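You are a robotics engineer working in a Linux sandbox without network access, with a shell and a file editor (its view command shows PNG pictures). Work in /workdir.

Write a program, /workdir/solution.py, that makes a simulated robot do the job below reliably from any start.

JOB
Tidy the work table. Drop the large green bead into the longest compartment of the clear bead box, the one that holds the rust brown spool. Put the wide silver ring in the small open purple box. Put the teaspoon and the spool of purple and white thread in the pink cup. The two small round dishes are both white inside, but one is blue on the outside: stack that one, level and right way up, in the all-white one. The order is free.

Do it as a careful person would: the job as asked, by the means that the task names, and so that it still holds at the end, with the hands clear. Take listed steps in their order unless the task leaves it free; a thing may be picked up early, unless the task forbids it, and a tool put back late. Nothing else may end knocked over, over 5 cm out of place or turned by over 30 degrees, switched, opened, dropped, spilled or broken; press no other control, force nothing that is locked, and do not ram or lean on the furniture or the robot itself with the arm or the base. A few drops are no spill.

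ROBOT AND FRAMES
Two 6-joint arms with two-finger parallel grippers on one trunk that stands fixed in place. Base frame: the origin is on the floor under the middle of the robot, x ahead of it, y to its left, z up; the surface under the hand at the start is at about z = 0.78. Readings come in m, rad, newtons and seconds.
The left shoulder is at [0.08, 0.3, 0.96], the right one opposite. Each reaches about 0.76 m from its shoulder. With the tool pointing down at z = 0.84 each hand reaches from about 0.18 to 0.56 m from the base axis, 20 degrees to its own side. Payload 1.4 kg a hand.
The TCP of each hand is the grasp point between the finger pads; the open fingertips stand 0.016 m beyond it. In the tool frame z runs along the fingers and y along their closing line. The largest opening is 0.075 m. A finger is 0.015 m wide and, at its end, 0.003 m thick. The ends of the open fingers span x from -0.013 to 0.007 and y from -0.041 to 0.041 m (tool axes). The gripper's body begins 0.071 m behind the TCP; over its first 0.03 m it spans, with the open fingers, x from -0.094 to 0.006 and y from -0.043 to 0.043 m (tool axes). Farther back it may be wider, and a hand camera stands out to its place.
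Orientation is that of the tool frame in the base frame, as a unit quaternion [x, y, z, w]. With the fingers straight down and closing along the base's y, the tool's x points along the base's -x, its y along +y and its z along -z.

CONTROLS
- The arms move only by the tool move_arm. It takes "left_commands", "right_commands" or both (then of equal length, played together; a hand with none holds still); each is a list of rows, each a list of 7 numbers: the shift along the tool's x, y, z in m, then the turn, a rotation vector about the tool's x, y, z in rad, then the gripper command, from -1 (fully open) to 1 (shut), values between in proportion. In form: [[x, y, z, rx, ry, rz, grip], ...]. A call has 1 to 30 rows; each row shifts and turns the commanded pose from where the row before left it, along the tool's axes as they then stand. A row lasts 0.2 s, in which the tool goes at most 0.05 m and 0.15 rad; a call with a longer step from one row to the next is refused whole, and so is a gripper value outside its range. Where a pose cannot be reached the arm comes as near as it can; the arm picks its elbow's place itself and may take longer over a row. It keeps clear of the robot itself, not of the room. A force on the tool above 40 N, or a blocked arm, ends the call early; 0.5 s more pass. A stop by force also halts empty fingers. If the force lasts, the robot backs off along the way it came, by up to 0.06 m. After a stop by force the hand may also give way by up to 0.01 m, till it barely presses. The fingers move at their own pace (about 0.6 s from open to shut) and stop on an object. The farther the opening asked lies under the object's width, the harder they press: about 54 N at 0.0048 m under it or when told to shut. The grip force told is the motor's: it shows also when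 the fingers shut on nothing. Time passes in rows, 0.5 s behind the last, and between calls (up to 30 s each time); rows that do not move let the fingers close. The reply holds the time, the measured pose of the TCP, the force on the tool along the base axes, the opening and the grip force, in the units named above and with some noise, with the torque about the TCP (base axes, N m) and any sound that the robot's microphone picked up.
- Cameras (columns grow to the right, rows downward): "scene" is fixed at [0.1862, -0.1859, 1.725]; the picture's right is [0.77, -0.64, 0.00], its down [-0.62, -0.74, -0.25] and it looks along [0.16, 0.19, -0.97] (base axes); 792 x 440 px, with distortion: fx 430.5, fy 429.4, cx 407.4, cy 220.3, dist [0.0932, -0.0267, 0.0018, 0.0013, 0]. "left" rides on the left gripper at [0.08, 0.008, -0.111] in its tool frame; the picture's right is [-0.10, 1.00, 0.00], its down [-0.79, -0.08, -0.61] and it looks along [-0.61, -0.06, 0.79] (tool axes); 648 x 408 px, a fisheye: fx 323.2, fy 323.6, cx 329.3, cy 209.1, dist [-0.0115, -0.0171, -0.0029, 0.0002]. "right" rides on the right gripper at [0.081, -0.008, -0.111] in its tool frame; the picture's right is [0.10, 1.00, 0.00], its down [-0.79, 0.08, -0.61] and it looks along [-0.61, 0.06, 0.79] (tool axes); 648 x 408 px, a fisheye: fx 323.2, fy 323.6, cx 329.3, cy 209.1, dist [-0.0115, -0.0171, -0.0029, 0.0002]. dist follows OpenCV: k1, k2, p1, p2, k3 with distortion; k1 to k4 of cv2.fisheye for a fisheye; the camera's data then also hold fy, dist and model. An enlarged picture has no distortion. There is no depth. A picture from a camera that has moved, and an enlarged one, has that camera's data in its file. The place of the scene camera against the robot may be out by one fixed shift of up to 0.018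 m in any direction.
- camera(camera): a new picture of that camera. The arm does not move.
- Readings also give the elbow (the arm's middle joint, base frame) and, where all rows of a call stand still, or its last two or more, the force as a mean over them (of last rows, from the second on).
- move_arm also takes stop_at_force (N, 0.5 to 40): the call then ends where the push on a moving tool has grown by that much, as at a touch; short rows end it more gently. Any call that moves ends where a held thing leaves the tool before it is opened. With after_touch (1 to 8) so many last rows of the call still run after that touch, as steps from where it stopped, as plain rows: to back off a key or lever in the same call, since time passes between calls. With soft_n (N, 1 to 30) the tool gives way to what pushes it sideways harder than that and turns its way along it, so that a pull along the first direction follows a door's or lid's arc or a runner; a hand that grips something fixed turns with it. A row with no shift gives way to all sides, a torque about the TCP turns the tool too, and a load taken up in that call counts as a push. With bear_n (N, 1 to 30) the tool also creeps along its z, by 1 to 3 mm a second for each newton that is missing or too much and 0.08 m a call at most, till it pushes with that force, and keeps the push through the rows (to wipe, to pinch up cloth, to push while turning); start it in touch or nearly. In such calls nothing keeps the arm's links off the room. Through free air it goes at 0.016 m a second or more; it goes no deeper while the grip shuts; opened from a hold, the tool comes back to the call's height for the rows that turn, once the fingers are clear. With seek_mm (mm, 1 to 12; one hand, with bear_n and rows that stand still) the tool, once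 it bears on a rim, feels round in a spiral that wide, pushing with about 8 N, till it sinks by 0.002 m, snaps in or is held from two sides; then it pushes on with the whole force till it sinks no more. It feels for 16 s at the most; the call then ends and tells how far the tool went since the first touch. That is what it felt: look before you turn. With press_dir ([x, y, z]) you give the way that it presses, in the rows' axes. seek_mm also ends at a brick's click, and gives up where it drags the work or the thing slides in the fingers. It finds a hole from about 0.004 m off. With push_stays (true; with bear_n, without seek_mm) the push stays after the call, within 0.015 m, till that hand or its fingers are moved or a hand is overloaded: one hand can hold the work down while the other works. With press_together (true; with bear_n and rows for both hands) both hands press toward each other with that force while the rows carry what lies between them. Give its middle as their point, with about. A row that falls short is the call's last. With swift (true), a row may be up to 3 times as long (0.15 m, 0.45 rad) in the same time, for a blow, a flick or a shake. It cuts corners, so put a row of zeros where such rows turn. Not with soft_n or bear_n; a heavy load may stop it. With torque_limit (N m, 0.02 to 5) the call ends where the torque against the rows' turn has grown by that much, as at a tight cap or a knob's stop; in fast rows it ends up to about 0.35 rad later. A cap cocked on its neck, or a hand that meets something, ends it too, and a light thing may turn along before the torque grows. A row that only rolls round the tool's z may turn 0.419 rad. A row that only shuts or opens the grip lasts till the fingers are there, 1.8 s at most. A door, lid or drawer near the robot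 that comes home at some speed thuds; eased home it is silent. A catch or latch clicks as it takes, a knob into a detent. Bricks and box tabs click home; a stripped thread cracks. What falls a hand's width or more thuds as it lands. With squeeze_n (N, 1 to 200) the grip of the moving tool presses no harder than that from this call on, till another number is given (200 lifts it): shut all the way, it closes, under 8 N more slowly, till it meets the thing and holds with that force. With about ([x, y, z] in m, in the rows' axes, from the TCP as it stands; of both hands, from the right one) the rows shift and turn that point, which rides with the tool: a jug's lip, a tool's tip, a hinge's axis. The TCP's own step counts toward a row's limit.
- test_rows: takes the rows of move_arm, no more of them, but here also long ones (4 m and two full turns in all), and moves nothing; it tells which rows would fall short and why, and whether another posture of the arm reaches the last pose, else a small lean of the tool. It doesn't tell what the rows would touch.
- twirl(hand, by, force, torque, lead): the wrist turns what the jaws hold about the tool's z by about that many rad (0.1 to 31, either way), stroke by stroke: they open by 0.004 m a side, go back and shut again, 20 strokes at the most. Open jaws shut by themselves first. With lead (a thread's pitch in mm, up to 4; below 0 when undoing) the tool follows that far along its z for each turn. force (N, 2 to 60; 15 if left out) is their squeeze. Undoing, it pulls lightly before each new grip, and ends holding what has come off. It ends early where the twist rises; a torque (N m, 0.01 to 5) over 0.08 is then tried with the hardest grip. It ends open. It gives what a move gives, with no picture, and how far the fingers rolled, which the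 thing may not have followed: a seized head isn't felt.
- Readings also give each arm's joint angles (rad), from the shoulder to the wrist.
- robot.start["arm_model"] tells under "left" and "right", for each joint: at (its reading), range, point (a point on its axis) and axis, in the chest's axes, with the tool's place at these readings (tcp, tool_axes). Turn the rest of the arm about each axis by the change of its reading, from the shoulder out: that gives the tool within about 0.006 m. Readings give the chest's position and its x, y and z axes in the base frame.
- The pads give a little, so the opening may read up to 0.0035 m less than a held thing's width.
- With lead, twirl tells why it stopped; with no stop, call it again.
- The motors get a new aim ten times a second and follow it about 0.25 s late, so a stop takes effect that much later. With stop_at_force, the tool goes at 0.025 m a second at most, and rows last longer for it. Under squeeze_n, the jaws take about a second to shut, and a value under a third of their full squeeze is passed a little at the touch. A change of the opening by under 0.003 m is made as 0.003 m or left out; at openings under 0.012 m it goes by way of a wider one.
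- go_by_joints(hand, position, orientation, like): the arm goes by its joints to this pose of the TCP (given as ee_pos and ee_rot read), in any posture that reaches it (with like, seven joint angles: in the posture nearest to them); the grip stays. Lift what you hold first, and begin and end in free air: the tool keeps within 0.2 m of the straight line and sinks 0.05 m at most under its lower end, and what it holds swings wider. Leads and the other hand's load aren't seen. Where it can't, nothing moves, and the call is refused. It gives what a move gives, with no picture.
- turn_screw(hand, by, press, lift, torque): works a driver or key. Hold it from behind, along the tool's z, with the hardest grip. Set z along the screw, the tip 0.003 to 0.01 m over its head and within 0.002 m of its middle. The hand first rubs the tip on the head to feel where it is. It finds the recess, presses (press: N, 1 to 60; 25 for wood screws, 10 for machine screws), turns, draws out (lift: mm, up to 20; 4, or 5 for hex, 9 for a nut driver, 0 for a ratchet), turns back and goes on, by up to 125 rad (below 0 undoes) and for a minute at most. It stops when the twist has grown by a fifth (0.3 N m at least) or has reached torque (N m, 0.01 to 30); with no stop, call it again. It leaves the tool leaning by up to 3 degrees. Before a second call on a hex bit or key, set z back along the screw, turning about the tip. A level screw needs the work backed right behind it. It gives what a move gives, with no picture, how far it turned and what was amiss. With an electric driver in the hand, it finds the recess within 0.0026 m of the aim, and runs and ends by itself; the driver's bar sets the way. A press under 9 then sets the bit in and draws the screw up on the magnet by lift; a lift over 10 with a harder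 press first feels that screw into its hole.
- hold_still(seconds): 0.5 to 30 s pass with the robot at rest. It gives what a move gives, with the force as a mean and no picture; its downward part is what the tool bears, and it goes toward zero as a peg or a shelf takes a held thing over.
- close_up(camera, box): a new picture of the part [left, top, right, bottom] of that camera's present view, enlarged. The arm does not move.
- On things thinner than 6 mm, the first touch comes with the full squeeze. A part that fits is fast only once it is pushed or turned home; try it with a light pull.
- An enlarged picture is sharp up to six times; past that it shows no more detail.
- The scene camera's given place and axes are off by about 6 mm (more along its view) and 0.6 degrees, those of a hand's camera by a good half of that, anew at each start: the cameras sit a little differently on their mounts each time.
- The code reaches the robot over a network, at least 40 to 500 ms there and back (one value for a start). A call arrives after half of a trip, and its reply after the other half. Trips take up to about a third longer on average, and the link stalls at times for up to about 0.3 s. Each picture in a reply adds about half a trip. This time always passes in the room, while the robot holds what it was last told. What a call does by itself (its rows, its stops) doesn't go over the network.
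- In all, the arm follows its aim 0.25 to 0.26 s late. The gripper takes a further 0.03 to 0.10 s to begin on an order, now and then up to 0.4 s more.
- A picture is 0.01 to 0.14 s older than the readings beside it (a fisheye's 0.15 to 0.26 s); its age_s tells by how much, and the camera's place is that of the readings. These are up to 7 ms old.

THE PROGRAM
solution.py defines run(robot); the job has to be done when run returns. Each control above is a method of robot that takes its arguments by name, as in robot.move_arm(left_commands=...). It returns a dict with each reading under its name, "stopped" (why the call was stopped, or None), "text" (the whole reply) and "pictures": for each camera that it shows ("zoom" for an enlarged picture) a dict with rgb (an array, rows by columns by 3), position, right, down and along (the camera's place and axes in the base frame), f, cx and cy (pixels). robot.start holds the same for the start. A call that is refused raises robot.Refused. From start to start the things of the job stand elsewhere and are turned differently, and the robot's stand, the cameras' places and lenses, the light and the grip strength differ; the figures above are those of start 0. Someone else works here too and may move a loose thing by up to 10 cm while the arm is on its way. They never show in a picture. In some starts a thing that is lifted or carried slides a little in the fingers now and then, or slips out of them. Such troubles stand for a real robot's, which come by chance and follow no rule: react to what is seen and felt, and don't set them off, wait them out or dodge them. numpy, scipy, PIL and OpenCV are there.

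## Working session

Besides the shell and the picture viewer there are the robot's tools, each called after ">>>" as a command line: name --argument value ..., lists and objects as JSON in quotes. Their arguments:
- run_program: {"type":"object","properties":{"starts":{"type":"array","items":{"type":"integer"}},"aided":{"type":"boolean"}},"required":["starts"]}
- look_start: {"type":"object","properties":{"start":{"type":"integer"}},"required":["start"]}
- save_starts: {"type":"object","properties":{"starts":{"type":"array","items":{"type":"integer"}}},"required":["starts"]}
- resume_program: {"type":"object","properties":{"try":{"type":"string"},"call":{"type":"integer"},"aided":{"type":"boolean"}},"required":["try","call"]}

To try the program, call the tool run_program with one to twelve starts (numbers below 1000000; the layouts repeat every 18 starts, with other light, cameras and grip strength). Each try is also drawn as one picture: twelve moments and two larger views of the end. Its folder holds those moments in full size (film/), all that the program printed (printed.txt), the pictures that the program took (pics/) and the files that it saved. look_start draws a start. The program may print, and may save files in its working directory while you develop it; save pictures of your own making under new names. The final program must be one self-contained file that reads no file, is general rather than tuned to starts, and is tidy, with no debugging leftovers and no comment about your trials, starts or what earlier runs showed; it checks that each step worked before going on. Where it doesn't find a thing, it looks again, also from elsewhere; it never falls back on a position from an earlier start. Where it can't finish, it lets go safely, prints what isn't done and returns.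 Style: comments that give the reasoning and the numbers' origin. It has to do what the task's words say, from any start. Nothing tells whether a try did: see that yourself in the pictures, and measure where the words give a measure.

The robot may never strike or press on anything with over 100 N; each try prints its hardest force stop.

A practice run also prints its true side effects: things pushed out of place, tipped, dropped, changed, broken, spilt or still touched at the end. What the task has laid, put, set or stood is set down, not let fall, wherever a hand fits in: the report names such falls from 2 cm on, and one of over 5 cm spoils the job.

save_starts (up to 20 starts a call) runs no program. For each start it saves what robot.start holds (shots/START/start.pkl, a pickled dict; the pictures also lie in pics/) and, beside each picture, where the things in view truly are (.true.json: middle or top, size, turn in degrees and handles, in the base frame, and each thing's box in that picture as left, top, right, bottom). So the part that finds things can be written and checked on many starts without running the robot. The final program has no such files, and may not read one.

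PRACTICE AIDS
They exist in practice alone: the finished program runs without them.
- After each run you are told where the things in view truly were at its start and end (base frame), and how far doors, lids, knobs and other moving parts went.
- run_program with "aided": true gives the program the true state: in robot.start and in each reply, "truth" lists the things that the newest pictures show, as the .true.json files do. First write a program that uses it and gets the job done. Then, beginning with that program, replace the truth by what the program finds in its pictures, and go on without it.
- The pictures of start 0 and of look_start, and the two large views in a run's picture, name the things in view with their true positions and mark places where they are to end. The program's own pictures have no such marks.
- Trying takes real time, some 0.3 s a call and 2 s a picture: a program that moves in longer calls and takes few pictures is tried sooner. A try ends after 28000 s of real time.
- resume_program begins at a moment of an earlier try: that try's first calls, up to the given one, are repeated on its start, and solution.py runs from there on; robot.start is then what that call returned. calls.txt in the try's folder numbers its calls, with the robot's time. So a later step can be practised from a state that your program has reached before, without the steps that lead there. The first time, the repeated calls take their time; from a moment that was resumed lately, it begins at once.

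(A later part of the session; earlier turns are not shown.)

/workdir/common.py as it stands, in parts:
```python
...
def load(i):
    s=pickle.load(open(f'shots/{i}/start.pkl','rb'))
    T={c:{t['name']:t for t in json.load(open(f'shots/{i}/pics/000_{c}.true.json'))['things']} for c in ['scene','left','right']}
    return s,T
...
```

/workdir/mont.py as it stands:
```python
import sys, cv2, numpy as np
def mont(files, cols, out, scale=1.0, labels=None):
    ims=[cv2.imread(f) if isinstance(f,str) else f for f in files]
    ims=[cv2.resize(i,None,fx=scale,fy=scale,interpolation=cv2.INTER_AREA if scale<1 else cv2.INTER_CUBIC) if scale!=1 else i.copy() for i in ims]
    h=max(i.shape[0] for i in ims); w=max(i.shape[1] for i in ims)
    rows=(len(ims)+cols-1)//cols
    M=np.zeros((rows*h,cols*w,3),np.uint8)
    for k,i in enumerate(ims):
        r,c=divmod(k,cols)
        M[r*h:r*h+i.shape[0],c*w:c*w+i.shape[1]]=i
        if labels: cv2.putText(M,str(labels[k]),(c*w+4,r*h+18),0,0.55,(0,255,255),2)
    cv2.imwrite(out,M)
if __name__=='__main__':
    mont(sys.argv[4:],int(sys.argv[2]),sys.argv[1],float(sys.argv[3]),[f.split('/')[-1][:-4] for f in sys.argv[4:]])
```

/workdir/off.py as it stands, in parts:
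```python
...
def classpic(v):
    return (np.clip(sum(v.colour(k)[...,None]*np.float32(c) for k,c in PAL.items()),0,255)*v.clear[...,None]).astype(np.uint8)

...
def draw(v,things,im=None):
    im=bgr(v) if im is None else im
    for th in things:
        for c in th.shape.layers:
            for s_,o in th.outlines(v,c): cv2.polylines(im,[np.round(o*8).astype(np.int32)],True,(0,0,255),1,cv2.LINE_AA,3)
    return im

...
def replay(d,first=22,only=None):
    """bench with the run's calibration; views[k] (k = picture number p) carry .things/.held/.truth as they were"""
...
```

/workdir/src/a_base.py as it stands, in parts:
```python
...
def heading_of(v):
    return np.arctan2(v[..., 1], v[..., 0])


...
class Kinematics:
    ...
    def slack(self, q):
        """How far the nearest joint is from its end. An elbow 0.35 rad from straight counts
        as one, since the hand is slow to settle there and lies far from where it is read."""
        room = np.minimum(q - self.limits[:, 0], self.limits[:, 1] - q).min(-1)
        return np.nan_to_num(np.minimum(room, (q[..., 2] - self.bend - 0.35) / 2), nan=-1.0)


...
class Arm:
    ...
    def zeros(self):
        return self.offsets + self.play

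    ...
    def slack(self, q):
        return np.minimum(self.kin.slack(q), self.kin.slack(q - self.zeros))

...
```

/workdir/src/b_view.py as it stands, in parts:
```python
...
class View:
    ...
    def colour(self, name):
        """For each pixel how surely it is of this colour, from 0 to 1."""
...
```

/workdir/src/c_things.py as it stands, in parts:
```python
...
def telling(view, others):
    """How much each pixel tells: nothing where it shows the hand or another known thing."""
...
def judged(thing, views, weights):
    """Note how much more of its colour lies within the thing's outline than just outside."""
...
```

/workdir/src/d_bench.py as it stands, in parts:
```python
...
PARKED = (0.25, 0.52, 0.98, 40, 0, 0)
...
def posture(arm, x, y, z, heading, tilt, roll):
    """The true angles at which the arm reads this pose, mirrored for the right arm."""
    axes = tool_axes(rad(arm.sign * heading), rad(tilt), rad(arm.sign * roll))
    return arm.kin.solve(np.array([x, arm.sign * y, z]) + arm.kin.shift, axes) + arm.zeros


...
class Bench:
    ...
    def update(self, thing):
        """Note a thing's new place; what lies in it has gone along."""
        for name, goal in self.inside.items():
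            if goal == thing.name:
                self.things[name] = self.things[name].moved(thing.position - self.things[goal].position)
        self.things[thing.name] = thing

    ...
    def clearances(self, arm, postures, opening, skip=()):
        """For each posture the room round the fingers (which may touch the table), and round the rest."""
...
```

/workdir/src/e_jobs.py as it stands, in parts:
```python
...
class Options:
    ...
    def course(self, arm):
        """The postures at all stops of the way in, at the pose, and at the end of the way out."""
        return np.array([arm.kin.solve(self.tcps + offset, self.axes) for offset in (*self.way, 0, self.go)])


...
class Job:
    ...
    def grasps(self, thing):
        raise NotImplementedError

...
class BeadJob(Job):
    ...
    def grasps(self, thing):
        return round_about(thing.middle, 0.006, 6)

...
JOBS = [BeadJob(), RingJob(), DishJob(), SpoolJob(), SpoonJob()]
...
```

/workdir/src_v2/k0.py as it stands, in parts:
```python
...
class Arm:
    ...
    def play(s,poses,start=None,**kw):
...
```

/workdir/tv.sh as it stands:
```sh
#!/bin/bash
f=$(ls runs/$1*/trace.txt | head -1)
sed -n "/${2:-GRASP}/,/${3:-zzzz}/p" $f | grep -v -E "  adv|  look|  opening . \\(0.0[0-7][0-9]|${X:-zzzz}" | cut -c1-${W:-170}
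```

>>> run_program --starts '[2,7,8,11,13,5]' --aided true

```text
start 2: the program ran to its end; ended at 553 s after 325 calls; force stops 0; side effects: none; picture: runs/018_start2/film.png
truly, at the start (base frame, m): large green ceramic bead middle [0.487, 0.198, 0.787], turned 96.0 degrees; long cell of the bead box top [0.76, 0.1, 0.786], turned -90.0 degrees; wide silver ring middle [0.432, 0.172, 0.783], turned 0.0 degrees; flat bracelet box middle [0.435, 0.266, 0.793], turned 1.0 degrees; bead spoon middle [0.403, -0.077, 0.787], turned -110.0 degrees; weighing cup middle [0.569, 0.025, 0.818], turned 58.0 degrees; spool of purple and white waxed thread middle [0.521, -0.122, 0.799], turned 48.0 degrees; dish for finished pieces middle [0.758, -0.185, 0.814], turned -90.0 degrees; trinket dish middle [0.47, -0.299, 0.792], turned -92.0 degrees; bead scale tare button middle [0.654, -0.24, 0.803], slid to -0.0 (shut 0.0, open 0.002); start key of the ultrasonic cleaner middle [0.683, -0.39, 0.831], slid to -0.0 (shut 0.0, open 0.002); silver flower link middle [0.709, 0.199, 0.789], turned -114.0 degrees; silver flower link middle [0.708, 0.185, 0.787], turned -48.0 degrees; silver flower link middle [0.722, 0.206, 0.788], turned -42.0 degrees; silver flower link middle [0.719, 0.195, 0.788], turned -70.0 degrees; lid middle [0.665, -0.54, 0.874], turned -90.0 degrees
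truly, at the end (base frame, m): large green ceramic bead middle [0.77, 0.016, 0.795], turned 9.0 degrees; long cell of the bead box top [0.76, 0.1, 0.786], turned -90.0 degrees; wide silver ring middle [0.434, 0.268, 0.786], turned 29.0 degrees; flat bracelet box middle [0.435, 0.266, 0.793], turned 1.0 degrees; bead spoon middle [0.605, 0.026, 0.851], turned -179.0 degrees; weighing cup middle [0.569, 0.025, 0.818], turned 58.0 degrees; spool of purple and white waxed thread middle [0.563, 0.024, 0.829], turned -7.0 degrees; dish for finished pieces middle [0.472, -0.301, 0.803], turned -148.0 degrees; trinket dish middle [0.47, -0.298, 0.792], turned -90.0 degrees; lid middle [0.665, -0.54, 0.874], turned -90.0 degrees; jar of wooden beads middle [0.665, -0.54, 0.829], turned -90.0 degrees
truly, parts that move: bead scale tare button slides from 0 (shut) to 2 (open) mm: -0 at the start, -0 to -0 on the way, -0 at the end; start key of the ultrasonic cleaner slides from 0 (shut) to 2 (open) mm: -0 at the start, -0 to -0 on the way, -0 at the end; lid of the ultrasonic cleaner turns from 0 (shut) to 102 (open) degrees: -0 at the start, -0 to -0 on the way, -0 at the end; start key of the UV lamp slides from 0 (shut) to 2 (open) mm: -0 at the start, -0 to -0 on the way, -0 at the end
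Setback with the spool: the spool cannot be put down as it is held.
Setback with the spool: the right arm was stopped: stopped in row 6 (right hand): the held thing left the tool; the commanded pose is now the measured one.
The bead is in the bead box.
The ring is in the purple box.
The blue dish is in the white dish.
The spool is in the cup.
The spoon is in the cup.
calls 325 cpu 92

start 7: the program ran to its end; ended at 485 s after 270 calls; force stops 0; side effects: none; picture: runs/018_start7/film.png
truly, at the start (base frame, m): large green ceramic bead middle [0.592, 0.144, 0.787], turned 160.0 degrees; long cell of the bead box top [0.76, 0.2, 0.786], turned -90.0 degrees; wide silver ring middle [0.515, 0.29, 0.783], turned 28.0 degrees; flat bracelet box middle [0.5, 0.206, 0.793], turned 108.0 degrees; bead spoon middle [0.364, 0.226, 0.787], turned 94.0 degrees; weighing cup middle [0.423, 0.039, 0.818], turned 104.0 degrees; spool of purple and white waxed thread middle [0.537, -0.048, 0.799], turned -37.0 degrees; dish for finished pieces middle [0.758, -0.085, 0.814], turned -90.0 degrees; trinket dish middle [0.497, -0.232, 0.792], turned 66.0 degrees; start key of the ultrasonic cleaner middle [0.683, -0.29, 0.831], slid to -0.0 (shut 0.0, open 0.002); lid middle [0.665, -0.44, 0.874], turned -90.0 degrees; jar of wooden beads middle [0.665, -0.44, 0.829], turned -90.0 degrees; bead scale tare button middle [0.654, -0.14, 0.803], slid to -0.0 (shut 0.0, open 0.002); silver flower link middle [0.709, 0.299, 0.789], turned -114.0 degrees; silver flower link middle [0.708, 0.285, 0.787], turned -48.0 degrees; silver flower link middle [0.711, 0.307, 0.787], turned -10.0 degrees
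truly, at the end (base frame, m): large green ceramic bead middle [0.768, 0.106, 0.795], turned -53.0 degrees; long cell of the bead box top [0.76, 0.2, 0.786], turned -90.0 degrees; wide silver ring middle [0.501, 0.204, 0.786], turned -165.0 degrees; flat bracelet box middle [0.5, 0.206, 0.793], turned 108.0 degrees; bead spoon middle [0.395, 0.019, 0.853], turned 37.0 degrees; weighing cup middle [0.42, 0.037, 0.818], turned 105.0 degrees; spool of purple and white waxed thread middle [0.424, 0.038, 0.829], turned 43.0 degrees; dish for finished pieces middle [0.5, -0.232, 0.803], turned -111.0 degrees; trinket dish middle [0.495, -0.232, 0.792], turned 66.0 degrees; brass bangle middle [0.48, 0.8, 0.784], turned -90.0 degrees; lid middle [0.665, -0.535, 0.874], turned -90.0 degrees; lid middle [0.665, -0.44, 0.874], turned -90.0 degrees; jar of turquoise glass beads middle [0.665, -0.535, 0.829], turned -90.0 degrees; jar of wooden beads middle [0.665, -0.44, 0.829], turned -90.0 degrees
truly, parts that move: start key of the ultrasonic cleaner slides from 0 (shut) to 2 (open) mm: -0 at the start, -0 to -0 on the way, -0 at the end; bead scale tare button slides from 0 (shut) to 2 (open) mm: -0 at the start, -0 to -0 on the way, -0 at the end; lid of the ultrasonic cleaner turns from 0 (shut) to 102 (open) degrees: -0 at the start, -0 to -0 on the way, -0 at the end; start key of the UV lamp slides from 0 (shut) to 2 (open) mm: -0 at the start, -0 to -0 on the way, -0 at the end
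Setback with the spoon: the left arm was stopped: stopped in row 4 (left hand): the held thing left the tool; the commanded pose is now the measured one.
The bead is in the bead box.
The ring is in the purple box.
The blue dish is in the white dish.
The spool is in the cup.
The spoon is in the cup.
calls 270 cpu 85

start 8: the program ran to its end; ended at 2628 s after 1424 calls; force stops 0; side effects: none; picture: runs/018_start8/film.png
truly, at the start (base frame, m): large green ceramic bead middle [0.456, 0.15, 0.787], turned -104.0 degrees; long cell of the bead box top [0.71, 0.05, 0.786], turned -90.0 degrees; wide silver ring middle [0.449, 0.286, 0.783], turned 88.0 degrees; flat bracelet box middle [0.366, 0.165, 0.793], turned -30.0 degrees; bead spoon middle [0.454, -0.008, 0.787], turned -157.0 degrees; weighing cup middle [0.455, -0.184, 0.818], turned -174.0 degrees; spool of purple and white waxed thread middle [0.318, -0.095, 0.799], turned -86.0 degrees; dish for finished pieces middle [0.708, -0.235, 0.814], turned -90.0 degrees; trinket dish middle [0.452, -0.351, 0.792], turned 107.0 degrees; bead scale tare button middle [0.604, -0.29, 0.803], slid to -0.0 (shut 0.0, open 0.002); start key of the ultrasonic cleaner middle [0.633, -0.44, 0.831], slid to -0.0 (shut 0.0, open 0.002); bead scale middle [0.69, -0.235, 0.793], turned -90.0 degrees; silver flower link middle [0.659, 0.149, 0.789], turned -114.0 degrees; silver flower link middle [0.658, 0.135, 0.787], turned -48.0 degrees; silver flower link middle [0.672, 0.156, 0.788], turned -42.0 degrees; silver flower link middle [0.669, 0.145, 0.788], turned -70.0 degrees
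truly, at the end (base frame, m): large green ceramic bead middle [0.72, -0.055, 0.795], turned -89.0 degrees; long cell of the bead box top [0.71, 0.05, 0.786], turned -90.0 degrees; wide silver ring middle [0.365, 0.166, 0.786], turned 26.0 degrees; flat bracelet box middle [0.366, 0.165, 0.793], turned -30.0 degrees; bead spoon middle [0.454, -0.008, 0.787], turned -157.0 degrees; weighing cup middle [0.455, -0.184, 0.818], turned -174.0 degrees; spool of purple and white waxed thread middle [0.454, -0.184, 0.829], turned -160.0 degrees; dish for finished pieces middle [0.456, -0.352, 0.803], turned -95.0 degrees; trinket dish middle [0.452, -0.351, 0.792], turned 107.0 degrees; lid middle [0.615, -0.59, 0.874], turned -90.0 degrees; jar of wooden beads middle [0.615, -0.59, 0.829], turned -90.0 degrees; mould of pink resin gel middle [0.605, 0.65, 0.788], turned -90.0 degrees; start key of the ultrasonic cleaner middle [0.633, -0.44, 0.831], slid to -0.0 (shut 0.0, open 0.002); start key of the UV lamp middle [0.665, 0.475, 0.869], slid to -0.0 (shut 0.0, open 0.002)
truly, parts that move: bead scale tare button slides from 0 (shut) to 2 (open) mm: -0 at the start, -0 to -0 on the way, -0 at the end; start key of the ultrasonic cleaner slides from 0 (shut) to 2 (open) mm: -0 at the start, -0 to -0 on the way, -0 at the end; start key of the UV lamp slides from 0 (shut) to 2 (open) mm: -0 at the start, -0 to -0 on the way, -0 at the end; lid of the ultrasonic cleaner turns from 0 (shut) to 102 (open) degrees: -0 at the start, -0 to -0 on the way, -0 at the end; tray of the UV lamp slides from 0 (shut) to 92 (open) mm: 0 at the start, 0 to 0 on the way, 0 at the end
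Setback with the spoon: no hand gets to the spoon.
Setback with the spoon: no hand gets to the spoon.
Setback with the spoon: no hand gets to the spoon.
Setback with the spoon: no hand gets to the spoon.
Setback with the spoon: no hand gets to the spoon.
Setback with the spoon: no hand gets to the spoon.
Setback with the spoon: no hand gets to the spoon.
Setback with the spoon: no hand gets to the spoon.
Setback with the spoon: no hand gets to the spoon.
Setback with the spoon: no hand gets to the spoon.
The bead is in the bead box.
The ring is in the purple box.
The blue dish is in the white dish.
The spool is in the cup.
Not done: the spoon in the cup; no hand gets to the spoon.
calls 1424 cpu 413

start 11: the program ran to its end; ended at 479 s after 266 calls; force stops 0; side effects: none; picture: runs/018_start11/film.png
truly, at the start (base frame, m): large green ceramic bead middle [0.435, 0.18, 0.787], turned 103.0 degrees; long cell of the bead box top [0.66, 0.15, 0.786], turned -90.0 degrees; wide silver ring middle [0.332, 0.35, 0.783], turned -69.0 degrees; flat bracelet box middle [0.282, 0.105, 0.793], turned -178.0 degrees; bead spoon middle [0.442, 0.049, 0.787], turned 130.0 degrees; weighing cup middle [0.412, -0.141, 0.818], turned 150.0 degrees; spool of purple and white waxed thread middle [0.296, -0.067, 0.799], turned 179.0 degrees; dish for finished pieces middle [0.658, -0.135, 0.814], turned -90.0 degrees; trinket dish middle [0.413, -0.305, 0.792], turned -87.0 degrees; start key of the ultrasonic cleaner middle [0.583, -0.34, 0.831], slid to -0.0 (shut 0.0, open 0.002); bead scale tare button middle [0.554, -0.19, 0.803], slid to -0.0 (shut 0.0, open 0.002); silver flower link middle [0.609, 0.249, 0.789], turned -114.0 degrees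; silver flower link middle [0.608, 0.235, 0.787], turned -48.0 degrees; silver flower link middle [0.622, 0.256, 0.788], turned -42.0 degrees; lid middle [0.565, -0.49, 0.874], turned -90.0 degrees; jar of wooden beads middle [0.565, -0.49, 0.829], turned -90.0 degrees
truly, at the end (base frame, m): large green ceramic bead middle [0.668, 0.084, 0.793], turned -146.0 degrees; long cell of the bead box top [0.66, 0.15, 0.786], turned -90.0 degrees; wide silver ring middle [0.279, 0.104, 0.786], turned 4.0 degrees; flat bracelet box middle [0.282, 0.105, 0.793], turned -178.0 degrees; bead spoon middle [0.441, -0.159, 0.852], turned 145.0 degrees; weighing cup middle [0.412, -0.141, 0.818], turned 150.0 degrees; spool of purple and white waxed thread middle [0.411, -0.135, 0.829], turned 168.0 degrees; dish for finished pieces middle [0.418, -0.307, 0.803], turned -113.0 degrees; trinket dish middle [0.413, -0.305, 0.792], turned -87.0 degrees; lid middle [0.565, -0.49, 0.874], turned -90.0 degrees; lid middle [0.565, -0.585, 0.874], turned -90.0 degrees; jar of wooden beads middle [0.565, -0.49, 0.829], turned -90.0 degrees; jar of turquoise glass beads middle [0.565, -0.585, 0.829], turned -90.0 degrees; start key of the ultrasonic cleaner middle [0.583, -0.34, 0.831], slid to -0.0 (shut 0.0, open 0.002); tray of the UV lamp middle [0.615, 0.615, 0.802], slid to 0.0 (shut 0.0, open 0.092); UV resin lamp middle [0.645, 0.615, 0.824], turned -90.0 degrees
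truly, parts that move: start key of the ultrasonic cleaner slides from 0 (shut) to 2 (open) mm: -0 at the start, -0 to -0 on the way, -0 at the end; bead scale tare button slides from 0 (shut) to 2 (open) mm: -0 at the start, -0 to -0 on the way, -0 at the end; lid of the ultrasonic cleaner turns from 0 (shut) to 102 (open) degrees: -0 at the start, -0 to -0 on the way, -0 at the end; start key of the UV lamp slides from 0 (shut) to 2 (open) mm: -0 at the start, -0 to -0 on the way, -0 at the end; tray of the UV lamp slides from 0 (shut) to 92 (open) mm: 0 at the start, 0 to 0 on the way, 0 at the end
The bead is in the bead box.
The ring is in the purple box.
The blue dish is in the white dish.
The spool is in the cup.
The spoon is in the cup.
calls 266 cpu 86

start 13: the program ran to its end; ended at 636 s after 317 calls; force stops 0; side effects: none; picture: runs/018_start13/film.png
truly, at the start (base frame, m): large green ceramic bead middle [0.592, 0.038, 0.787], turned 128.0 degrees; long cell of the bead box top [0.76, 0.1, 0.786], turned -90.0 degrees; wide silver ring middle [0.583, 0.325, 0.783], turned 5.0 degrees; flat bracelet box middle [0.433, 0.162, 0.793], turned 172.0 degrees; bead spoon middle [0.436, 0.055, 0.787], turned -20.0 degrees; weighing cup middle [0.494, -0.125, 0.818], turned -9.0 degrees; spool of purple and white waxed thread middle [0.399, -0.017, 0.799], turned -176.0 degrees; dish for finished pieces middle [0.758, -0.185, 0.814], turned -90.0 degrees; trinket dish middle [0.463, -0.292, 0.792], turned -112.0 degrees; bead scale tare button middle [0.654, -0.24, 0.803], slid to -0.0 (shut 0.0, open 0.002); start key of the ultrasonic cleaner middle [0.683, -0.39, 0.831], slid to -0.0 (shut 0.0, open 0.002); silver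 flower link middle [0.709, 0.199, 0.789], turned -114.0 degrees; silver flower link middle [0.711, 0.207, 0.787], turned -10.0 degrees; silver flower link middle [0.708, 0.185, 0.787], turned -48.0 degrees; silver flower link middle [0.722, 0.206, 0.788], turned -42.0 degrees; silver flower link middle [0.719, 0.195, 0.788], turned -70.0 degrees
truly, at the end (base frame, m): large green ceramic bead middle [0.592, 0.038, 0.787], turned 128.0 degrees; long cell of the bead box top [0.76, 0.1, 0.786], turned -90.0 degrees; wide silver ring middle [0.434, 0.161, 0.786], turned -77.0 degrees; flat bracelet box middle [0.433, 0.162, 0.793], turned 172.0 degrees; bead spoon middle [0.494, -0.088, 0.85], turned -97.0 degrees; weighing cup middle [0.494, -0.125, 0.818], turned -9.0 degrees; spool of purple and white waxed thread middle [0.494, -0.13, 0.829], turned -166.0 degrees; dish for finished pieces middle [0.467, -0.292, 0.803], turned -57.0 degrees; trinket dish middle [0.463, -0.292, 0.792], turned -112.0 degrees; lid middle [0.665, -0.54, 0.874], turned -90.0 degrees; lid middle [0.665, -0.635, 0.874], turned -90.0 degrees; jar of wooden beads middle [0.665, -0.54, 0.829], turned -90.0 degrees
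truly, parts that move: bead scale tare button slides from 0 (shut) to 2 (open) mm: -0 at the start, -0 to -0 on the way, -0 at the end; start key of the ultrasonic cleaner slides from 0 (shut) to 2 (open) mm: -0 at the start, -0 to -0 on the way, -0 at the end; lid of the ultrasonic cleaner turns from 0 (shut) to 102 (open) degrees: -0 at the start, -0 to -0 on the way, -0 at the end; start key of the UV lamp slides from 0 (shut) to 2 (open) mm: -0 at the start, -0 to -0 on the way, -0 at the end
Setback with the bead: no hand can take the bead where it lies.
Setback with the bead: no hand can take the bead where it lies.
Setback with the bead: no hand can take the bead where it lies.
Setback with the bead: no hand can take the bead where it lies.
Setback with the bead: no hand can take the bead where it lies.
Setback with the blue dish: the right arm was stopped: stopped in row 6 (right hand): the held thing left the tool; the commanded pose is now the measured one.
Setback with the bead: no hand can take the bead where it lies.
Setback with the bead: no hand can take the bead where it lies.
Setback with the bead: no hand can take the bead where it lies.
Setback with the bead: no hand can take the bead where it lies.
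Setback with the bead: no hand can take the bead where it lies.
Not done: the bead in the bead box; no hand can take the bead where it lies.
The ring is in the purple box.
The blue dish is in the white dish.
The spool is in the cup.
The spoon is in the cup.
calls 317 cpu 94

start 5: the program ran to its end; ended at 1634 s after 914 calls; force stops 0; side effects: none; picture: runs/018_start5/film.png
truly, at the start (base frame, m): large green ceramic bead middle [0.539, 0.157, 0.787], turned 3.0 degrees; long cell of the bead box top [0.71, 0.15, 0.786], turned -90.0 degrees; wide silver ring middle [0.537, 0.288, 0.783], turned 168.0 degrees; flat bracelet box middle [0.38, 0.332, 0.793], turned 102.0 degrees; bead spoon middle [0.393, 0.09, 0.787], turned -43.0 degrees; weighing cup middle [0.496, -0.07, 0.818], turned 136.0 degrees; spool of purple and white waxed thread middle [0.351, -0.159, 0.799], turned 84.0 degrees; dish for finished pieces middle [0.708, -0.135, 0.814], turned -90.0 degrees; trinket dish middle [0.526, -0.332, 0.792], turned -110.0 degrees; start key of the ultrasonic cleaner middle [0.633, -0.34, 0.831], slid to -0.0 (shut 0.0, open 0.002); bead scale tare button middle [0.604, -0.19, 0.803], slid to -0.0 (shut 0.0, open 0.002); silver flower link middle [0.659, 0.249, 0.789], turned -114.0 degrees; silver flower link middle [0.658, 0.235, 0.787], turned -48.0 degrees; lid middle [0.615, -0.49, 0.874], turned -90.0 degrees; silver flower link middle [0.669, 0.245, 0.788], turned -70.0 degrees; silver flower link middle [0.672, 0.256, 0.788], turned -42.0 degrees
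truly, at the end (base frame, m): large green ceramic bead middle [0.703, 0.088, 0.795], turned 55.0 degrees; long cell of the bead box top [0.71, 0.15, 0.786], turned -90.0 degrees; wide silver ring middle [0.38, 0.333, 0.786], turned 168.0 degrees; flat bracelet box middle [0.38, 0.332, 0.793], turned 102.0 degrees; bead spoon middle [0.475, -0.077, 0.854], turned -68.0 degrees; weighing cup middle [0.496, -0.07, 0.818], turned 136.0 degrees; spool of purple and white waxed thread middle [0.5, -0.069, 0.829], turned -173.0 degrees; dish for finished pieces middle [0.529, -0.331, 0.803], turned -97.0 degrees; trinket dish middle [0.526, -0.332, 0.792], turned -110.0 degrees; brass bangle middle [0.43, 0.75, 0.784], turned -90.0 degrees; lid middle [0.615, -0.49, 0.874], turned -90.0 degrees; lid middle [0.615, -0.585, 0.874], turned -90.0 degrees; jar of wooden beads middle [0.615, -0.49, 0.829], turned -90.0 degrees; jar of turquoise glass beads middle [0.615, -0.585, 0.829], turned -90.0 degrees; start key of the UV lamp middle [0.665, 0.575, 0.869], slid to -0.0 (shut 0.0, open 0.002); start key of the ultrasonic cleaner middle [0.633, -0.34, 0.831], slid to -0.0 (shut 0.0, open 0.002)
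truly, parts that move: start key of the ultrasonic cleaner slides from 0 (shut) to 2 (open) mm: -0 at the start, -0 to -0 on the way, -0 at the end; bead scale tare button slides from 0 (shut) to 2 (open) mm: -0 at the start, -0 to -0 on the way, -0 at the end; lid of the ultrasonic cleaner turns from 0 (shut) to 102 (open) degrees: -0 at the start, -0 to -0 on the way, -0 at the end; start key of the UV lamp slides from 0 (shut) to 2 (open) mm: -0 at the start, -0 to -0 on the way, -0 at the end
Setback with the bead: the bead box is nowhere to be seen.
Setback with the bead: the bead box is nowhere to be seen.
Setback with the bead: the bead is not where it was.
Setback with the bead: the bead box is nowhere to be seen.
Setback with the bead: the bead box is nowhere to be seen.
Setback with the bead: the bead cannot be put down as it is held.
Setback with the bead: the bead cannot be put down as it is held.
The bead is in the bead box.
The ring is in the purple box.
The blue dish is in the white dish.
The spool is in the cup.
The spoon is in the cup.
calls 914 cpu 283
```

```bash
cd /workdir && W=260 X="PLACE|prospect" ./tv.sh 018_start8 "GRASP spoon" | head -14; echo; grep survey runs/018_start13/trace.txt | cut -c1-110; echo; grep -E "survey bead box" runs/018_start*/trace.txt | cut -c6-130; W=150 X="prospect" ./tv.sh 018_start5 "GRASP bead" | head -30
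```

```text
232 p62 380.7 GRASP spoon -20 left [0.483 0.006 0.796] h-21 t14 camz+94 cpu0
236 p63 386.3 follow_up False spoon [ 0.455 -0.008  0.787] c0.79 s0.38 err(1.3 -0.4 0.2) 1
236 p63 386.3 find_again spoon
244 p65 400.9 found True spoon [ 0.455 -0.008  0.787] c0.82 s1.00 err(1.2 -0.3 0.2) 0
246 p65 406.9 GRASP spoon -20 left [0.483 0.006 0.796] h-21 t14 camz+94 cpu0
250 p66 412.2 follow_up False spoon [ 0.455 -0.008  0.787] c0.81 s0.35 err(1.2 -0.3 0.2) 0
250 p66 412.2 find_again spoon
258 p68 426.9 found True spoon [ 0.455 -0.008  0.787] c0.82 s1.00 err(1.2 -0.2 0.2) 0
260 p68 432.9 GRASP spoon -20 left [0.483 0.006 0.796] h-21 t14 camz+94 cpu0
264 p69 438.3 follow_up False spoon [ 0.455 -0.008  0.787] c0.80 s0.38 err(1.2 -0.2 0.2) 0
264 p69 438.3 find_again spoon
272 p71 453.0 found True spoon [ 0.455 -0.008  0.787] c0.81 s1.00 err(1.3 -0.2 0.2) 0
274 p71 458.9 GRASP spoon -20 left [0.483 0.006 0.796] h-21 t14 camz+94 cpu0
278 p72 464.2 follow_up False spoon [ 0.455 -0.008  0.787] c0.81 s0.35 err(1.3 -0.2 0.2) 0

 48 p22  97.2 survey cup [ 0.498 -0.125  0.818] c0.94 s1.00 err(3.8 -0.2 -0.5)
 48 p22  97.2 survey purple box [0.436 0.162 0.793] c0.86 s1.00 err(2.7 0.3 0.0) 0
 48 p22  97.2 survey bead box [0.763 0.101 0.784] c0.69 s1.00 err(3.2 1.2 -2.0) -0
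 48 p22  97.2 survey bead [0.596 0.038 0.787] c0.97 s1.00 err(3.7 -0.3 0.0)
 48 p22  97.2 survey spool [ 0.403 -0.017  0.799] c0.85 s1.00 err(4.0 0.0 0.0) -0
 48 p22  97.2 survey white dish [ 0.467 -0.292  0.792] c0.92 s1.00 err(3.9 0.0 0.0)
 48 p22  97.2 survey blue dish [ 0.761 -0.185  0.826] c0.89 s1.00 err(2.8 0.2 12.0)
 48 p22  97.2 survey spoon [0.438 0.056 0.787] c0.61 s1.00 err(1.9 0.6 0.2) 0
 48 p22  97.2 survey ring [0.586 0.325 0.784] c0.68 s1.00 err(3.4 0.2 1.5)

018_start11/trace.txt: 48 p22  88.3 survey bead box [0.659 0.151 0.784] c0.77 s1.00 err(-0.9 0.7 -2.0) 0
018_start13/trace.txt: 48 p22  97.2 survey bead box [0.763 0.101 0.784] c0.69 s1.00 err(3.2 1.2 -2.0) -0
018_start2/trace.txt: 48 p22  81.5 survey bead box [0.764 0.101 0.784] c0.71 s1.00 err(3.5 0.8 -2.0) 1
018_start5/trace.txt: 48 p22  76.3 survey bead box [0.709 0.153 0.784] c0.74 s1.00 err(-1.0 2.8 -2.0) -0
018_start7/trace.txt: 48 p22  86.0 survey bead box [0.758 0.202 0.784] c0.66 s1.00 err(-1.6 1.6 -2.0) -0
018_start8/trace.txt: 48 p22  77.8 survey bead box [0.711 0.049 0.784] c0.74 s1.00 err(1.4 -0.9 -2.0) 0
 48 p22  76.3 GRASP bead -9 left [0.536 0.163 0.798] h-59 t23 camz+69 cpu2
 52 p23 111.0 follow_up True bead [0.539 0.159 0.787] c0.98 s1.00 err(-0.3 1.6 0.0)
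 56 p24 115.9 follow_up True bead [0.538 0.159 0.787] c0.98 s1.00 err(-0.5 1.7 0.0)
 61 p24 123.8   opening l (0.0, 25) 0.0172 21.6 [0.536  0.1633 0.7981]
 62 p24 126.2 PLACE bead -12 [0.7   0.093 0.834] h-29 t54 camz+2 low0.818 held (-0.3 -0.0 12.3) [-0.46  0.87  0.2 ] [-0.41  0.   -0.91] c0.00 open 0.0
 67 p26 132.0 follow_up False bead box [0.709 0.153 0.784] c0.74 s1.00 err(-1.0 2.8 -2.0) -0
 67 p26 132.0 find_again bead box
 93 p34 172.6 found False bead box [0.709 0.153 0.784] c0.74 s1.00 err(-1.0 2.8 -2.0) -0
 93 p34 172.6 SETBACK in close_in the bead box is nowhere to be seen
104 p36 193.0 RELEASE bead [0.539 0.16  0.789] c0.00 s0.00 err(1.5 2.8 -0.2) low0.782 tilt 0
108 p36 200.3 find_again bead
114 p38 209.1 found True bead [0.536 0.159 0.787] c0.91 s1.00 err(-0.8 2.1 0.0)
116 p38 213.7 GRASP bead -9 left [0.534 0.164 0.798] h-59 t23 camz+69 cpu2
120 p39 220.6 follow_up True bead [0.537 0.159 0.787] c0.98 s1.00 err(-0.1 1.8 0.0)
123 p40 224.6 follow_up True bead [0.537 0.159 0.787] c0.98 s1.00 err(-0.3 1.7 0.0)
127 p40 231.0   opening l (0.0, 25) 0.0172 22.4 [0.534  0.1627 0.7976]
128 p40 233.4 PLACE bead -12 [0.7   0.093 0.829] h-29 t54 camz+2 low0.814 held (-0.1 -0.0 11.7) [-0.46  0.87  0.2 ] [-0.41  0.   -0.91] c0.00 open 0.0
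133 p42 239.1 follow_up False bead box [0.709 0.153 0.784] c0.74 s1.00 err(-1.0 2.8 -2.0) -0
133 p42 239.1 find_again bead box
159 p50 279.4 found False bead box [0.709 0.153 0.784] c0.74 s1.00 err(-1.0 2.8 -2.0) -0
159 p50 279.4 SETBACK in close_in the bead box is nowhere to be seen
171 p52 300.9 RELEASE bead [0.537 0.162 0.792] c0.00 s0.00 err(1.2 3.8 1.0) low0.785 tilt 0
175 p52 308.0 find_again bead
181 p54 316.9 found True bead [0.534 0.161 0.787] c0.90 s1.00 err(-0.4 1.9 0.0)
183 p54 321.7 GRASP bead -9 left [0.531 0.165 0.798] h-59 t23 camz+69 cpu3
187 p55 328.8 follow_up True bead [0.534 0.161 0.787] c0.97 s1.00 err(0.1 1.8 0.0)
190 p56 332.8 follow_up False bead [0.534 0.161 0.787] c0.97 s1.00 err(48.1 -76.2 0.0)
190 p56 332.8 SETBACK in take the bead is not where it was
193 p56 339.6 find_again bead
199 p58 348.5 found True bead [0.485 0.238 0.787] c0.97 s1.00 err(-1.2 1.4 0.0)
```

```bash
cd /workdir && cat > t27.py <<'E'
exec(open('off.py').read())
B,V=replay('runs/018_start5',0,[25,26,27,28,29,30,31])
g=lambda v,c:cv2.cvtColor((np.clip(v.colour(c),0,1)*v.clear*255).astype(np.uint8),cv2.COLOR_GRAY2BGR)
ims=[]
for k in (26,27,28):
    v=V[k]; th=v.things['bead box']; judged(th,[v],[telling(v,[])]); print(k,th.contrast,th.seen,v.play.round(3),v.arm.wood)
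B8,V8=replay('runs/018_start8',0,[63])
mont([draw(V[k],[V[k].things['bead box']]) for k in (26,27,28)]+[classpic(V[k]) for k in (26,27)]+[draw(V8[63],V8[63].things.values())],3,'v/s.png',0.75,['']*6)
E
python3 t27.py
```

```text
26 0.25005219042566684 0.8167154788970947 [0. 0. 0. 0. 0. 0.] [148.44522 138.78308 118.04051]
27 0.6244795290504431 0.9382390379905701 [-0.001 -0.002  0.006  0.007  0.006 -0.007] [174.90671 156.66386 129.83517]
28 0.6417995696211385 0.9148045778274536 [-0.002  0.002  0.004 -0.002  0.005 -0.01 ] [174.90671 156.66386 129.83517]
```

View /workdir/v/s.png

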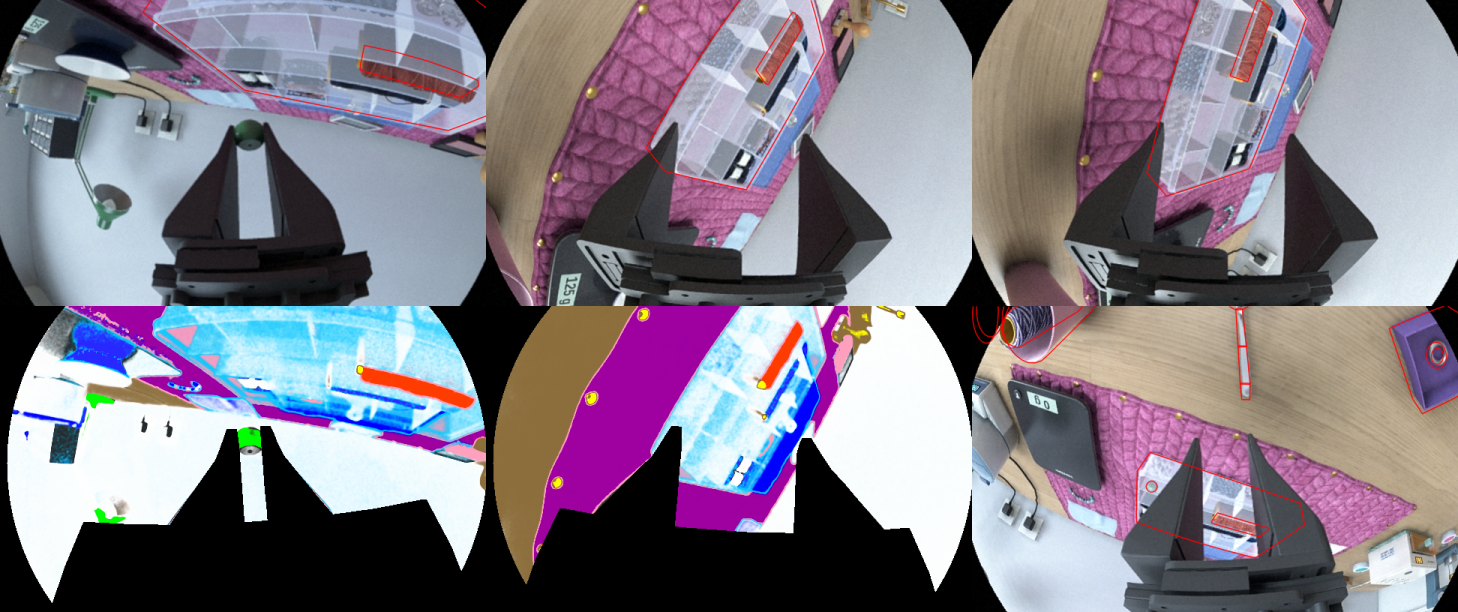

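```bash
cd /workdir && cat >> off.py <<'E'

def parked_bench(d):
    B,V=replay(d,0,[])
    for a in B.arms:
        a.play=np.zeros(6); q=posture(a,*PARKED); a.aim=a.command=q-a.zeros; a.readings[a.name+'_joint angles']=np.insert(a.aim,2,0)
    B.first_things=list(B.things.values())
    return B
E
cat > t28.py <<'E'
exec(open('off.py').read())
B=parked_bench('runs/018_start13'); job=JOBS[0]; o=job.grasps(B.things['bead'])
for arm in B.arms:
    c=o.course(arm); s=arm.slack(c); print(arm.name,arm.offsets.round(3),arm.kin.shift.round(3))
    for k in np.argsort(-s.min(0))[:4]:
        z=o.axes[k][:,2]; print(np.degrees([heading_of(z),np.arccos(-z[2])]).round(),s[:,k].round(2),c[0,k].round(2),[np.round(1000*np.ravel(B.clearances(arm,q[None],job.opening,('bead',)))).tolist() for q in c[:,k]])
E
python3 t28.py
```

```text
left [-0.004  0.004 -0.018 -0.042 -0.012 -0.038] [-0.011  0.     0.   ]
[-30.  34.] [-0.02  0.13  0.16  0.17  0.09] [ 0.44  1.09  0.54  0.92  1.52 -0.07] [[100.0, 55.0], [81.0, 52.0], [62.0, 27.0], [56.0, 17.0], [90.0, 55.0]]
[-15.  34.] [-0.05  0.12  0.15  0.16  0.08] [0.47 1.11 0.5  0.95 1.69 0.17] [[100.0, 55.0], [89.0, 55.0], [68.0, 40.0], [62.0, 31.0], [94.0, 55.0]]
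[15. 24.] [-0.28 -0.28 -0.28 -0.28 -0.28] [ 0.58  1.12  0.56  1.18  1.88 -2.34] [[101.0, 55.0], [50.0, 55.0], [27.0, 34.0], [17.0, 24.0], [54.0, 55.0]]
[-60.  24.] [-0.45 -0.45 -0.45 -0.45 -0.45] [0.33 1.02 0.76 1.04 1.3  2.47] [[105.0, 55.0], [52.0, 55.0], [34.0, 42.0], [30.0, 36.0], [73.0, 55.0]]
right [-0.004  0.004 -0.023 -0.026 -0.004 -0.007] [-0.009  0.001 -0.002]
[15. 24.] [-0.76 -0.76 -0.76 -0.76 -0.76] [ 0.61  1.13  0.54  1.07  1.71 -2.82] [[101.0, 55.0], [50.0, 55.0], [27.0, 34.0], [17.0, 24.0], [54.0, 55.0]]
[45. 24.] [-0.83 -0.83 -0.83 -0.83 -0.83] [0.51 1.1  0.6  1.04 1.46 2.89] [[99.0, 55.0], [29.0, 25.0], [33.0, 22.0], [25.0, 22.0], [34.0, 39.0]]
[0. 0.] [-1. -1. -1. -1. -1.] [ 0.59   nan   nan   nan  1.57 -2.55] [[100.0, nan], [100.0, nan], [100.0, nan], [100.0, nan], [100.0, nan]]
[ 0. 24.] [-1.   -0.47 -0.47 -0.47 -1.  ] [ 0.66   nan   nan   nan  1.82 -2.53] [[100.0, nan], [49.0, 55.0], [28.0, 34.0], [18.0, 24.0], [100.0, nan]]
```

```bash
cd /workdir && cat > t24.py <<'E'
exec(open('off.py').read())
R=[]
for d in sorted(glob.glob('runs/01[38]*')):
    log=pickle.load(open(d+'/log.pkl','rb')); rd=dict(log[0][3]); k=0; two=0
    for name,n,kw,r in log[1:]:
        if name=='move_arm': rd.update(r)
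        if name=='camera': k+=1; c=kw['camera']; two+=1
        if name=='note' and r[0]=='state': two=0
        if name=='note' and r[0]=='play' and rd[c+'_joint angles'][3]<0.9: R.append((rd[c+'_joint angles'][3],d[5:],k,c[0],two,round(1000*r[1][1:4].sum()) if r[1].any() else None))
seen=set()
for r in sorted(R):
    if (r[1],round(r[0],2)) not in seen: seen.add((r[1],round(r[0],2))); print(*r,end=' | ')
E
python3 t24.py; grep -c BLOCKED runs/018*/trace.txt; grep -h "  adv" runs/018_start{2,7,11,13}/trace.txt | python3 -c "
import sys,re,numpy as np
M=np.array([[float(x) for x in re.findall(r'\(([^)]*)\)',l)[0].split()] for l in sys.stdin]); n=np.linalg.norm(M,axis=1); print(len(n),np.percentile(n,[50,90,99,100]))"; grep -h -E "opening . \(0.0, 45|HOLD.*blue|RELEASE" runs/018_start{2,7,11,13}/trace.txt | cut -c1-130
```

```text
0.506 013_start7 39 r 1 None | 0.562 013_start16 41 r 1 26 | 0.595 013_start16 25 r 1 15 | 0.661 013_start7 41 r 1 None | 0.672 013_start16 26 r 1 13 | 0.684 013_start2 49 l 1 4 | 0.689 013_start7 26 l 1 None | 0.693 013_start2 81 l 1 5 | 0.707 013_start2 45 l 1 6 | 0.71 013_start12 29 l 1 15 | 0.721 013_start16 27 r 1 13 | 0.726 013_start2 46 l 1 8 | 0.738 013_start2 132 l 1 5 | 0.747 013_start2 100 l 1 7 | 0.75 013_start16 28 r 1 12 | 0.763 013_start2 33 l 1 7 | 0.764 018_start8 173 l 1 0 | 0.766 013_start2 29 l 1 5 | 0.768 018_start8 289 l 1 1 | 0.775 018_start8 312 l 1 1 | 0.778 013_start2 88 l 1 7 | 0.784 013_start7 86 r 1 5 | 0.784 018_start2 27 l 1 17 | 0.787 013_start2 87 l 1 9 | 0.787 018_start8 150 l 1 2 | 0.796 018_start8 89 l 1 1 | 0.803 013_start2 26 l 1 14 | 0.805 018_start8 185 l 1 1 | 0.806 013_start2 99 l 1 4 | 0.817 013_start7 28 l 1 8 | 0.819 013_start2 48 l 1 6 | 0.822 018_start8 63 l 1 2 | 0.826 018_start8 81 l 1 1 | 0.838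 013_start7 57 r 1 4 | 0.838 018_start5 29 r 1 8 | 0.841 018_start7 31 l 1 10 | 0.845 013_start2 31 l 1 4 | 0.85 013_start2 86 l 1 4 | 0.852 018_start8 119 r 1 3 | 0.853 018_start5 45 r 1 8 | 0.86 018_start5 65 r 1 18 | 0.86 018_start8 134 r 1 3 | 0.866 018_start8 108 r 1 2 | 0.874 018_start5 150 r 1 8 | 0.876 013_start7 48 r 1 3 | 0.876 018_start8 105 r 1 2 | 0.885 018_start2 25 l 1 13 | 0.885 018_start5 37 l 1 0 | 0.885 018_start8 226 r 1 3 | 0.888 013_start12 30 l 1 8 | 0.895 018_start5 135 r 1 7 | 0.895 018_start8 215 r 1 3 | 0.899 013_start7 43 l 1 6 | runs/018_start11/trace.txt:0
runs/018_start13/trace.txt:0
runs/018_start2/trace.txt:1
runs/018_start5/trace.txt:0
runs/018_start7/trace.txt:0
runs/018_start8/trace.txt:0
213 [1.28452326 1.91884928 3.81647065 5.14587213]
 82 p28 162.2 RELEASE bead [0.765 0.062 0.838] c0.00 s0.00 err(1.9 0.6 -2.0) low0.829 tilt 63
120 p35 226.9 RELEASE ring [0.436 0.265 0.793] c0.00 s0.00 err(2.5 -2.2 1.8) low0.788 tilt 12
145 p39 262.0   opening r (0.0, 45) 0.0112 38.6 [ 0.7054 -0.1935  0.8284]
149 p40 267.7 HOLD moved 3.9 turn 1.3 blue dish [ 0.477 -0.293  0.873] c0.79 s0.00 err(5.1 -1.1 12.6) tilt 3 4
153 p41 272.9 HOLD moved 1.2 turn 0.1 blue dish [ 0.475 -0.301  0.844] c0.80 s0.00 err(5.7 -0.9 12.1) tilt 0 0
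158 p42 279.3 RELEASE blue dish [ 0.475 -0.3    0.819] c0.00 s0.00 err(5.7 -2.1 10.8) low0.795 tilt 0
191 p48 328.5 RELEASE spool [ 0.509 -0.115  0.805] c0.00 s0.00 err(2.1 -0.8 -0.7) -0 low0.787 tilt 0
260 p62 449.8 RELEASE spool [0.572 0.026 0.833] c0.00 s0.00 err(4.2 0.9 -2.1) 54 low0.787 tilt 89
317 p77 538.5 RELEASE spoon [0.597 0.023 0.865] c0.00 s0.00 err(1.1 -3.5 -0.7) 2 low0.796 tilt 85
 75 p29 155.5 RELEASE bead [0.757 0.136 0.834] c0.00 s0.00 err(0.9 -0.8 1.7) low0.825 tilt 40
108 p36 212.8 RELEASE ring [0.499 0.208 0.793] c0.00 s0.00 err(-1.8 2.6 1.2) low0.789 tilt 11
129 p40 245.0   opening r (0.0, 45) 0.0113 42.1 [ 0.7032 -0.1052  0.8252]
133 p41 251.0 HOLD moved 4.4 turn 1.9 blue dish [ 0.494 -0.231  0.88 ] c0.70 s0.00 err(-1.0 -0.7 12.8) tilt 2 1
137 p42 256.8 HOLD moved 1.6 turn 0.5 blue dish [ 0.495 -0.234  0.841] c0.78 s0.00 err(-1.3 -1.3 12.4) tilt 1 1
143 p43 264.4 RELEASE blue dish [ 0.498 -0.232  0.822] c0.00 s0.00 err(-2.3 -0.7 12.9) low0.797 tilt 1
181 p52 330.2 RELEASE spool [0.421 0.04  0.847] c0.00 s0.00 err(-3.9 1.0 -4.5) 24 low0.801 tilt 90
261 p69 464.5 RELEASE spoon [0.41  0.031 0.876] c0.00 s0.00 err(-3.3 -1.4 0.9) -1 low0.809 tilt 75
 74 p28 163.1 RELEASE bead [0.66  0.086 0.827] c0.00 s0.00 err(-0.2 -2.4 0.6) low0.818 tilt 48
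107 p35 219.9 RELEASE ring [0.283 0.107 0.791] c0.00 s0.00 err(4.2 2.5 0.4) low0.787 tilt 12
130 p39 256.1   opening r (0.0, 45) 0.0114 41.2 [ 0.6003 -0.1385  0.8261]
134 p40 262.0 HOLD moved 3.8 turn 2.8 blue dish [ 0.412 -0.301  0.88 ] c0.70 s0.00 err(-1.5 2.3 12.4) tilt 3 4
138 p41 267.9 HOLD moved 1.5 turn 0.7 blue dish [ 0.41  -0.305  0.844] c0.78 s0.00 err(-1.9 3.4 12.3) tilt 0 1
143 p42 274.5 RELEASE blue dish [ 0.412 -0.304  0.82 ] c0.00 s0.00 err(-2.7 1.0 11.7) low0.795 tilt 1
188 p53 347.8 RELEASE spool [ 0.408 -0.149  0.837] c0.00 s0.00 err(-1.0 -3.3 -0.5) -1 low0.791 tilt 77
258 p70 461.8 RELEASE spoon [ 0.43  -0.144  0.867] c0.00 s0.00 err(-0.2 7.3 -5.3) 11 low0.797 tilt 96
110 p35 244.7 RELEASE ring [0.437 0.161 0.796] c0.00 s0.00 err(2.8 1.7 2.7) low0.789 tilt 23
134 p39 287.8   opening r (0.0, 45) 0.0108 41.5 [ 0.6998 -0.1804  0.825 ]
163 p43 341.0   opening r (0.0, 45) 0.0114 39.0 [ 0.6509 -0.2464  0.8261]
167 p44 346.9 HOLD moved 2.8 turn 0.8 blue dish [ 0.464 -0.292  0.874] c0.73 s0.00 err(4.9 0.1 12.1) tilt 1 1
171 p45 353.2 HOLD moved 1.7 turn 0.1 blue dish [ 0.469 -0.293  0.843] c0.78 s0.00 err(6.5 -0.6 11.5) tilt 1 1
177 p46 362.0 RELEASE blue dish [ 0.468 -0.292  0.82 ] c0.00 s0.00 err(6.2 0.9 11.0) low0.796 tilt 0
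217 p55 437.0 RELEASE spool [ 0.498 -0.124  0.841] c0.00 s0.00 err(2.0 5.0 2.6) -1 low0.795 tilt 88
269 p68 535.5 RELEASE spoon [ 0.496 -0.102  0.873] c0.00 s0.00 err(4.8 0.9 2.8) -0 low0.803 tilt 90
```

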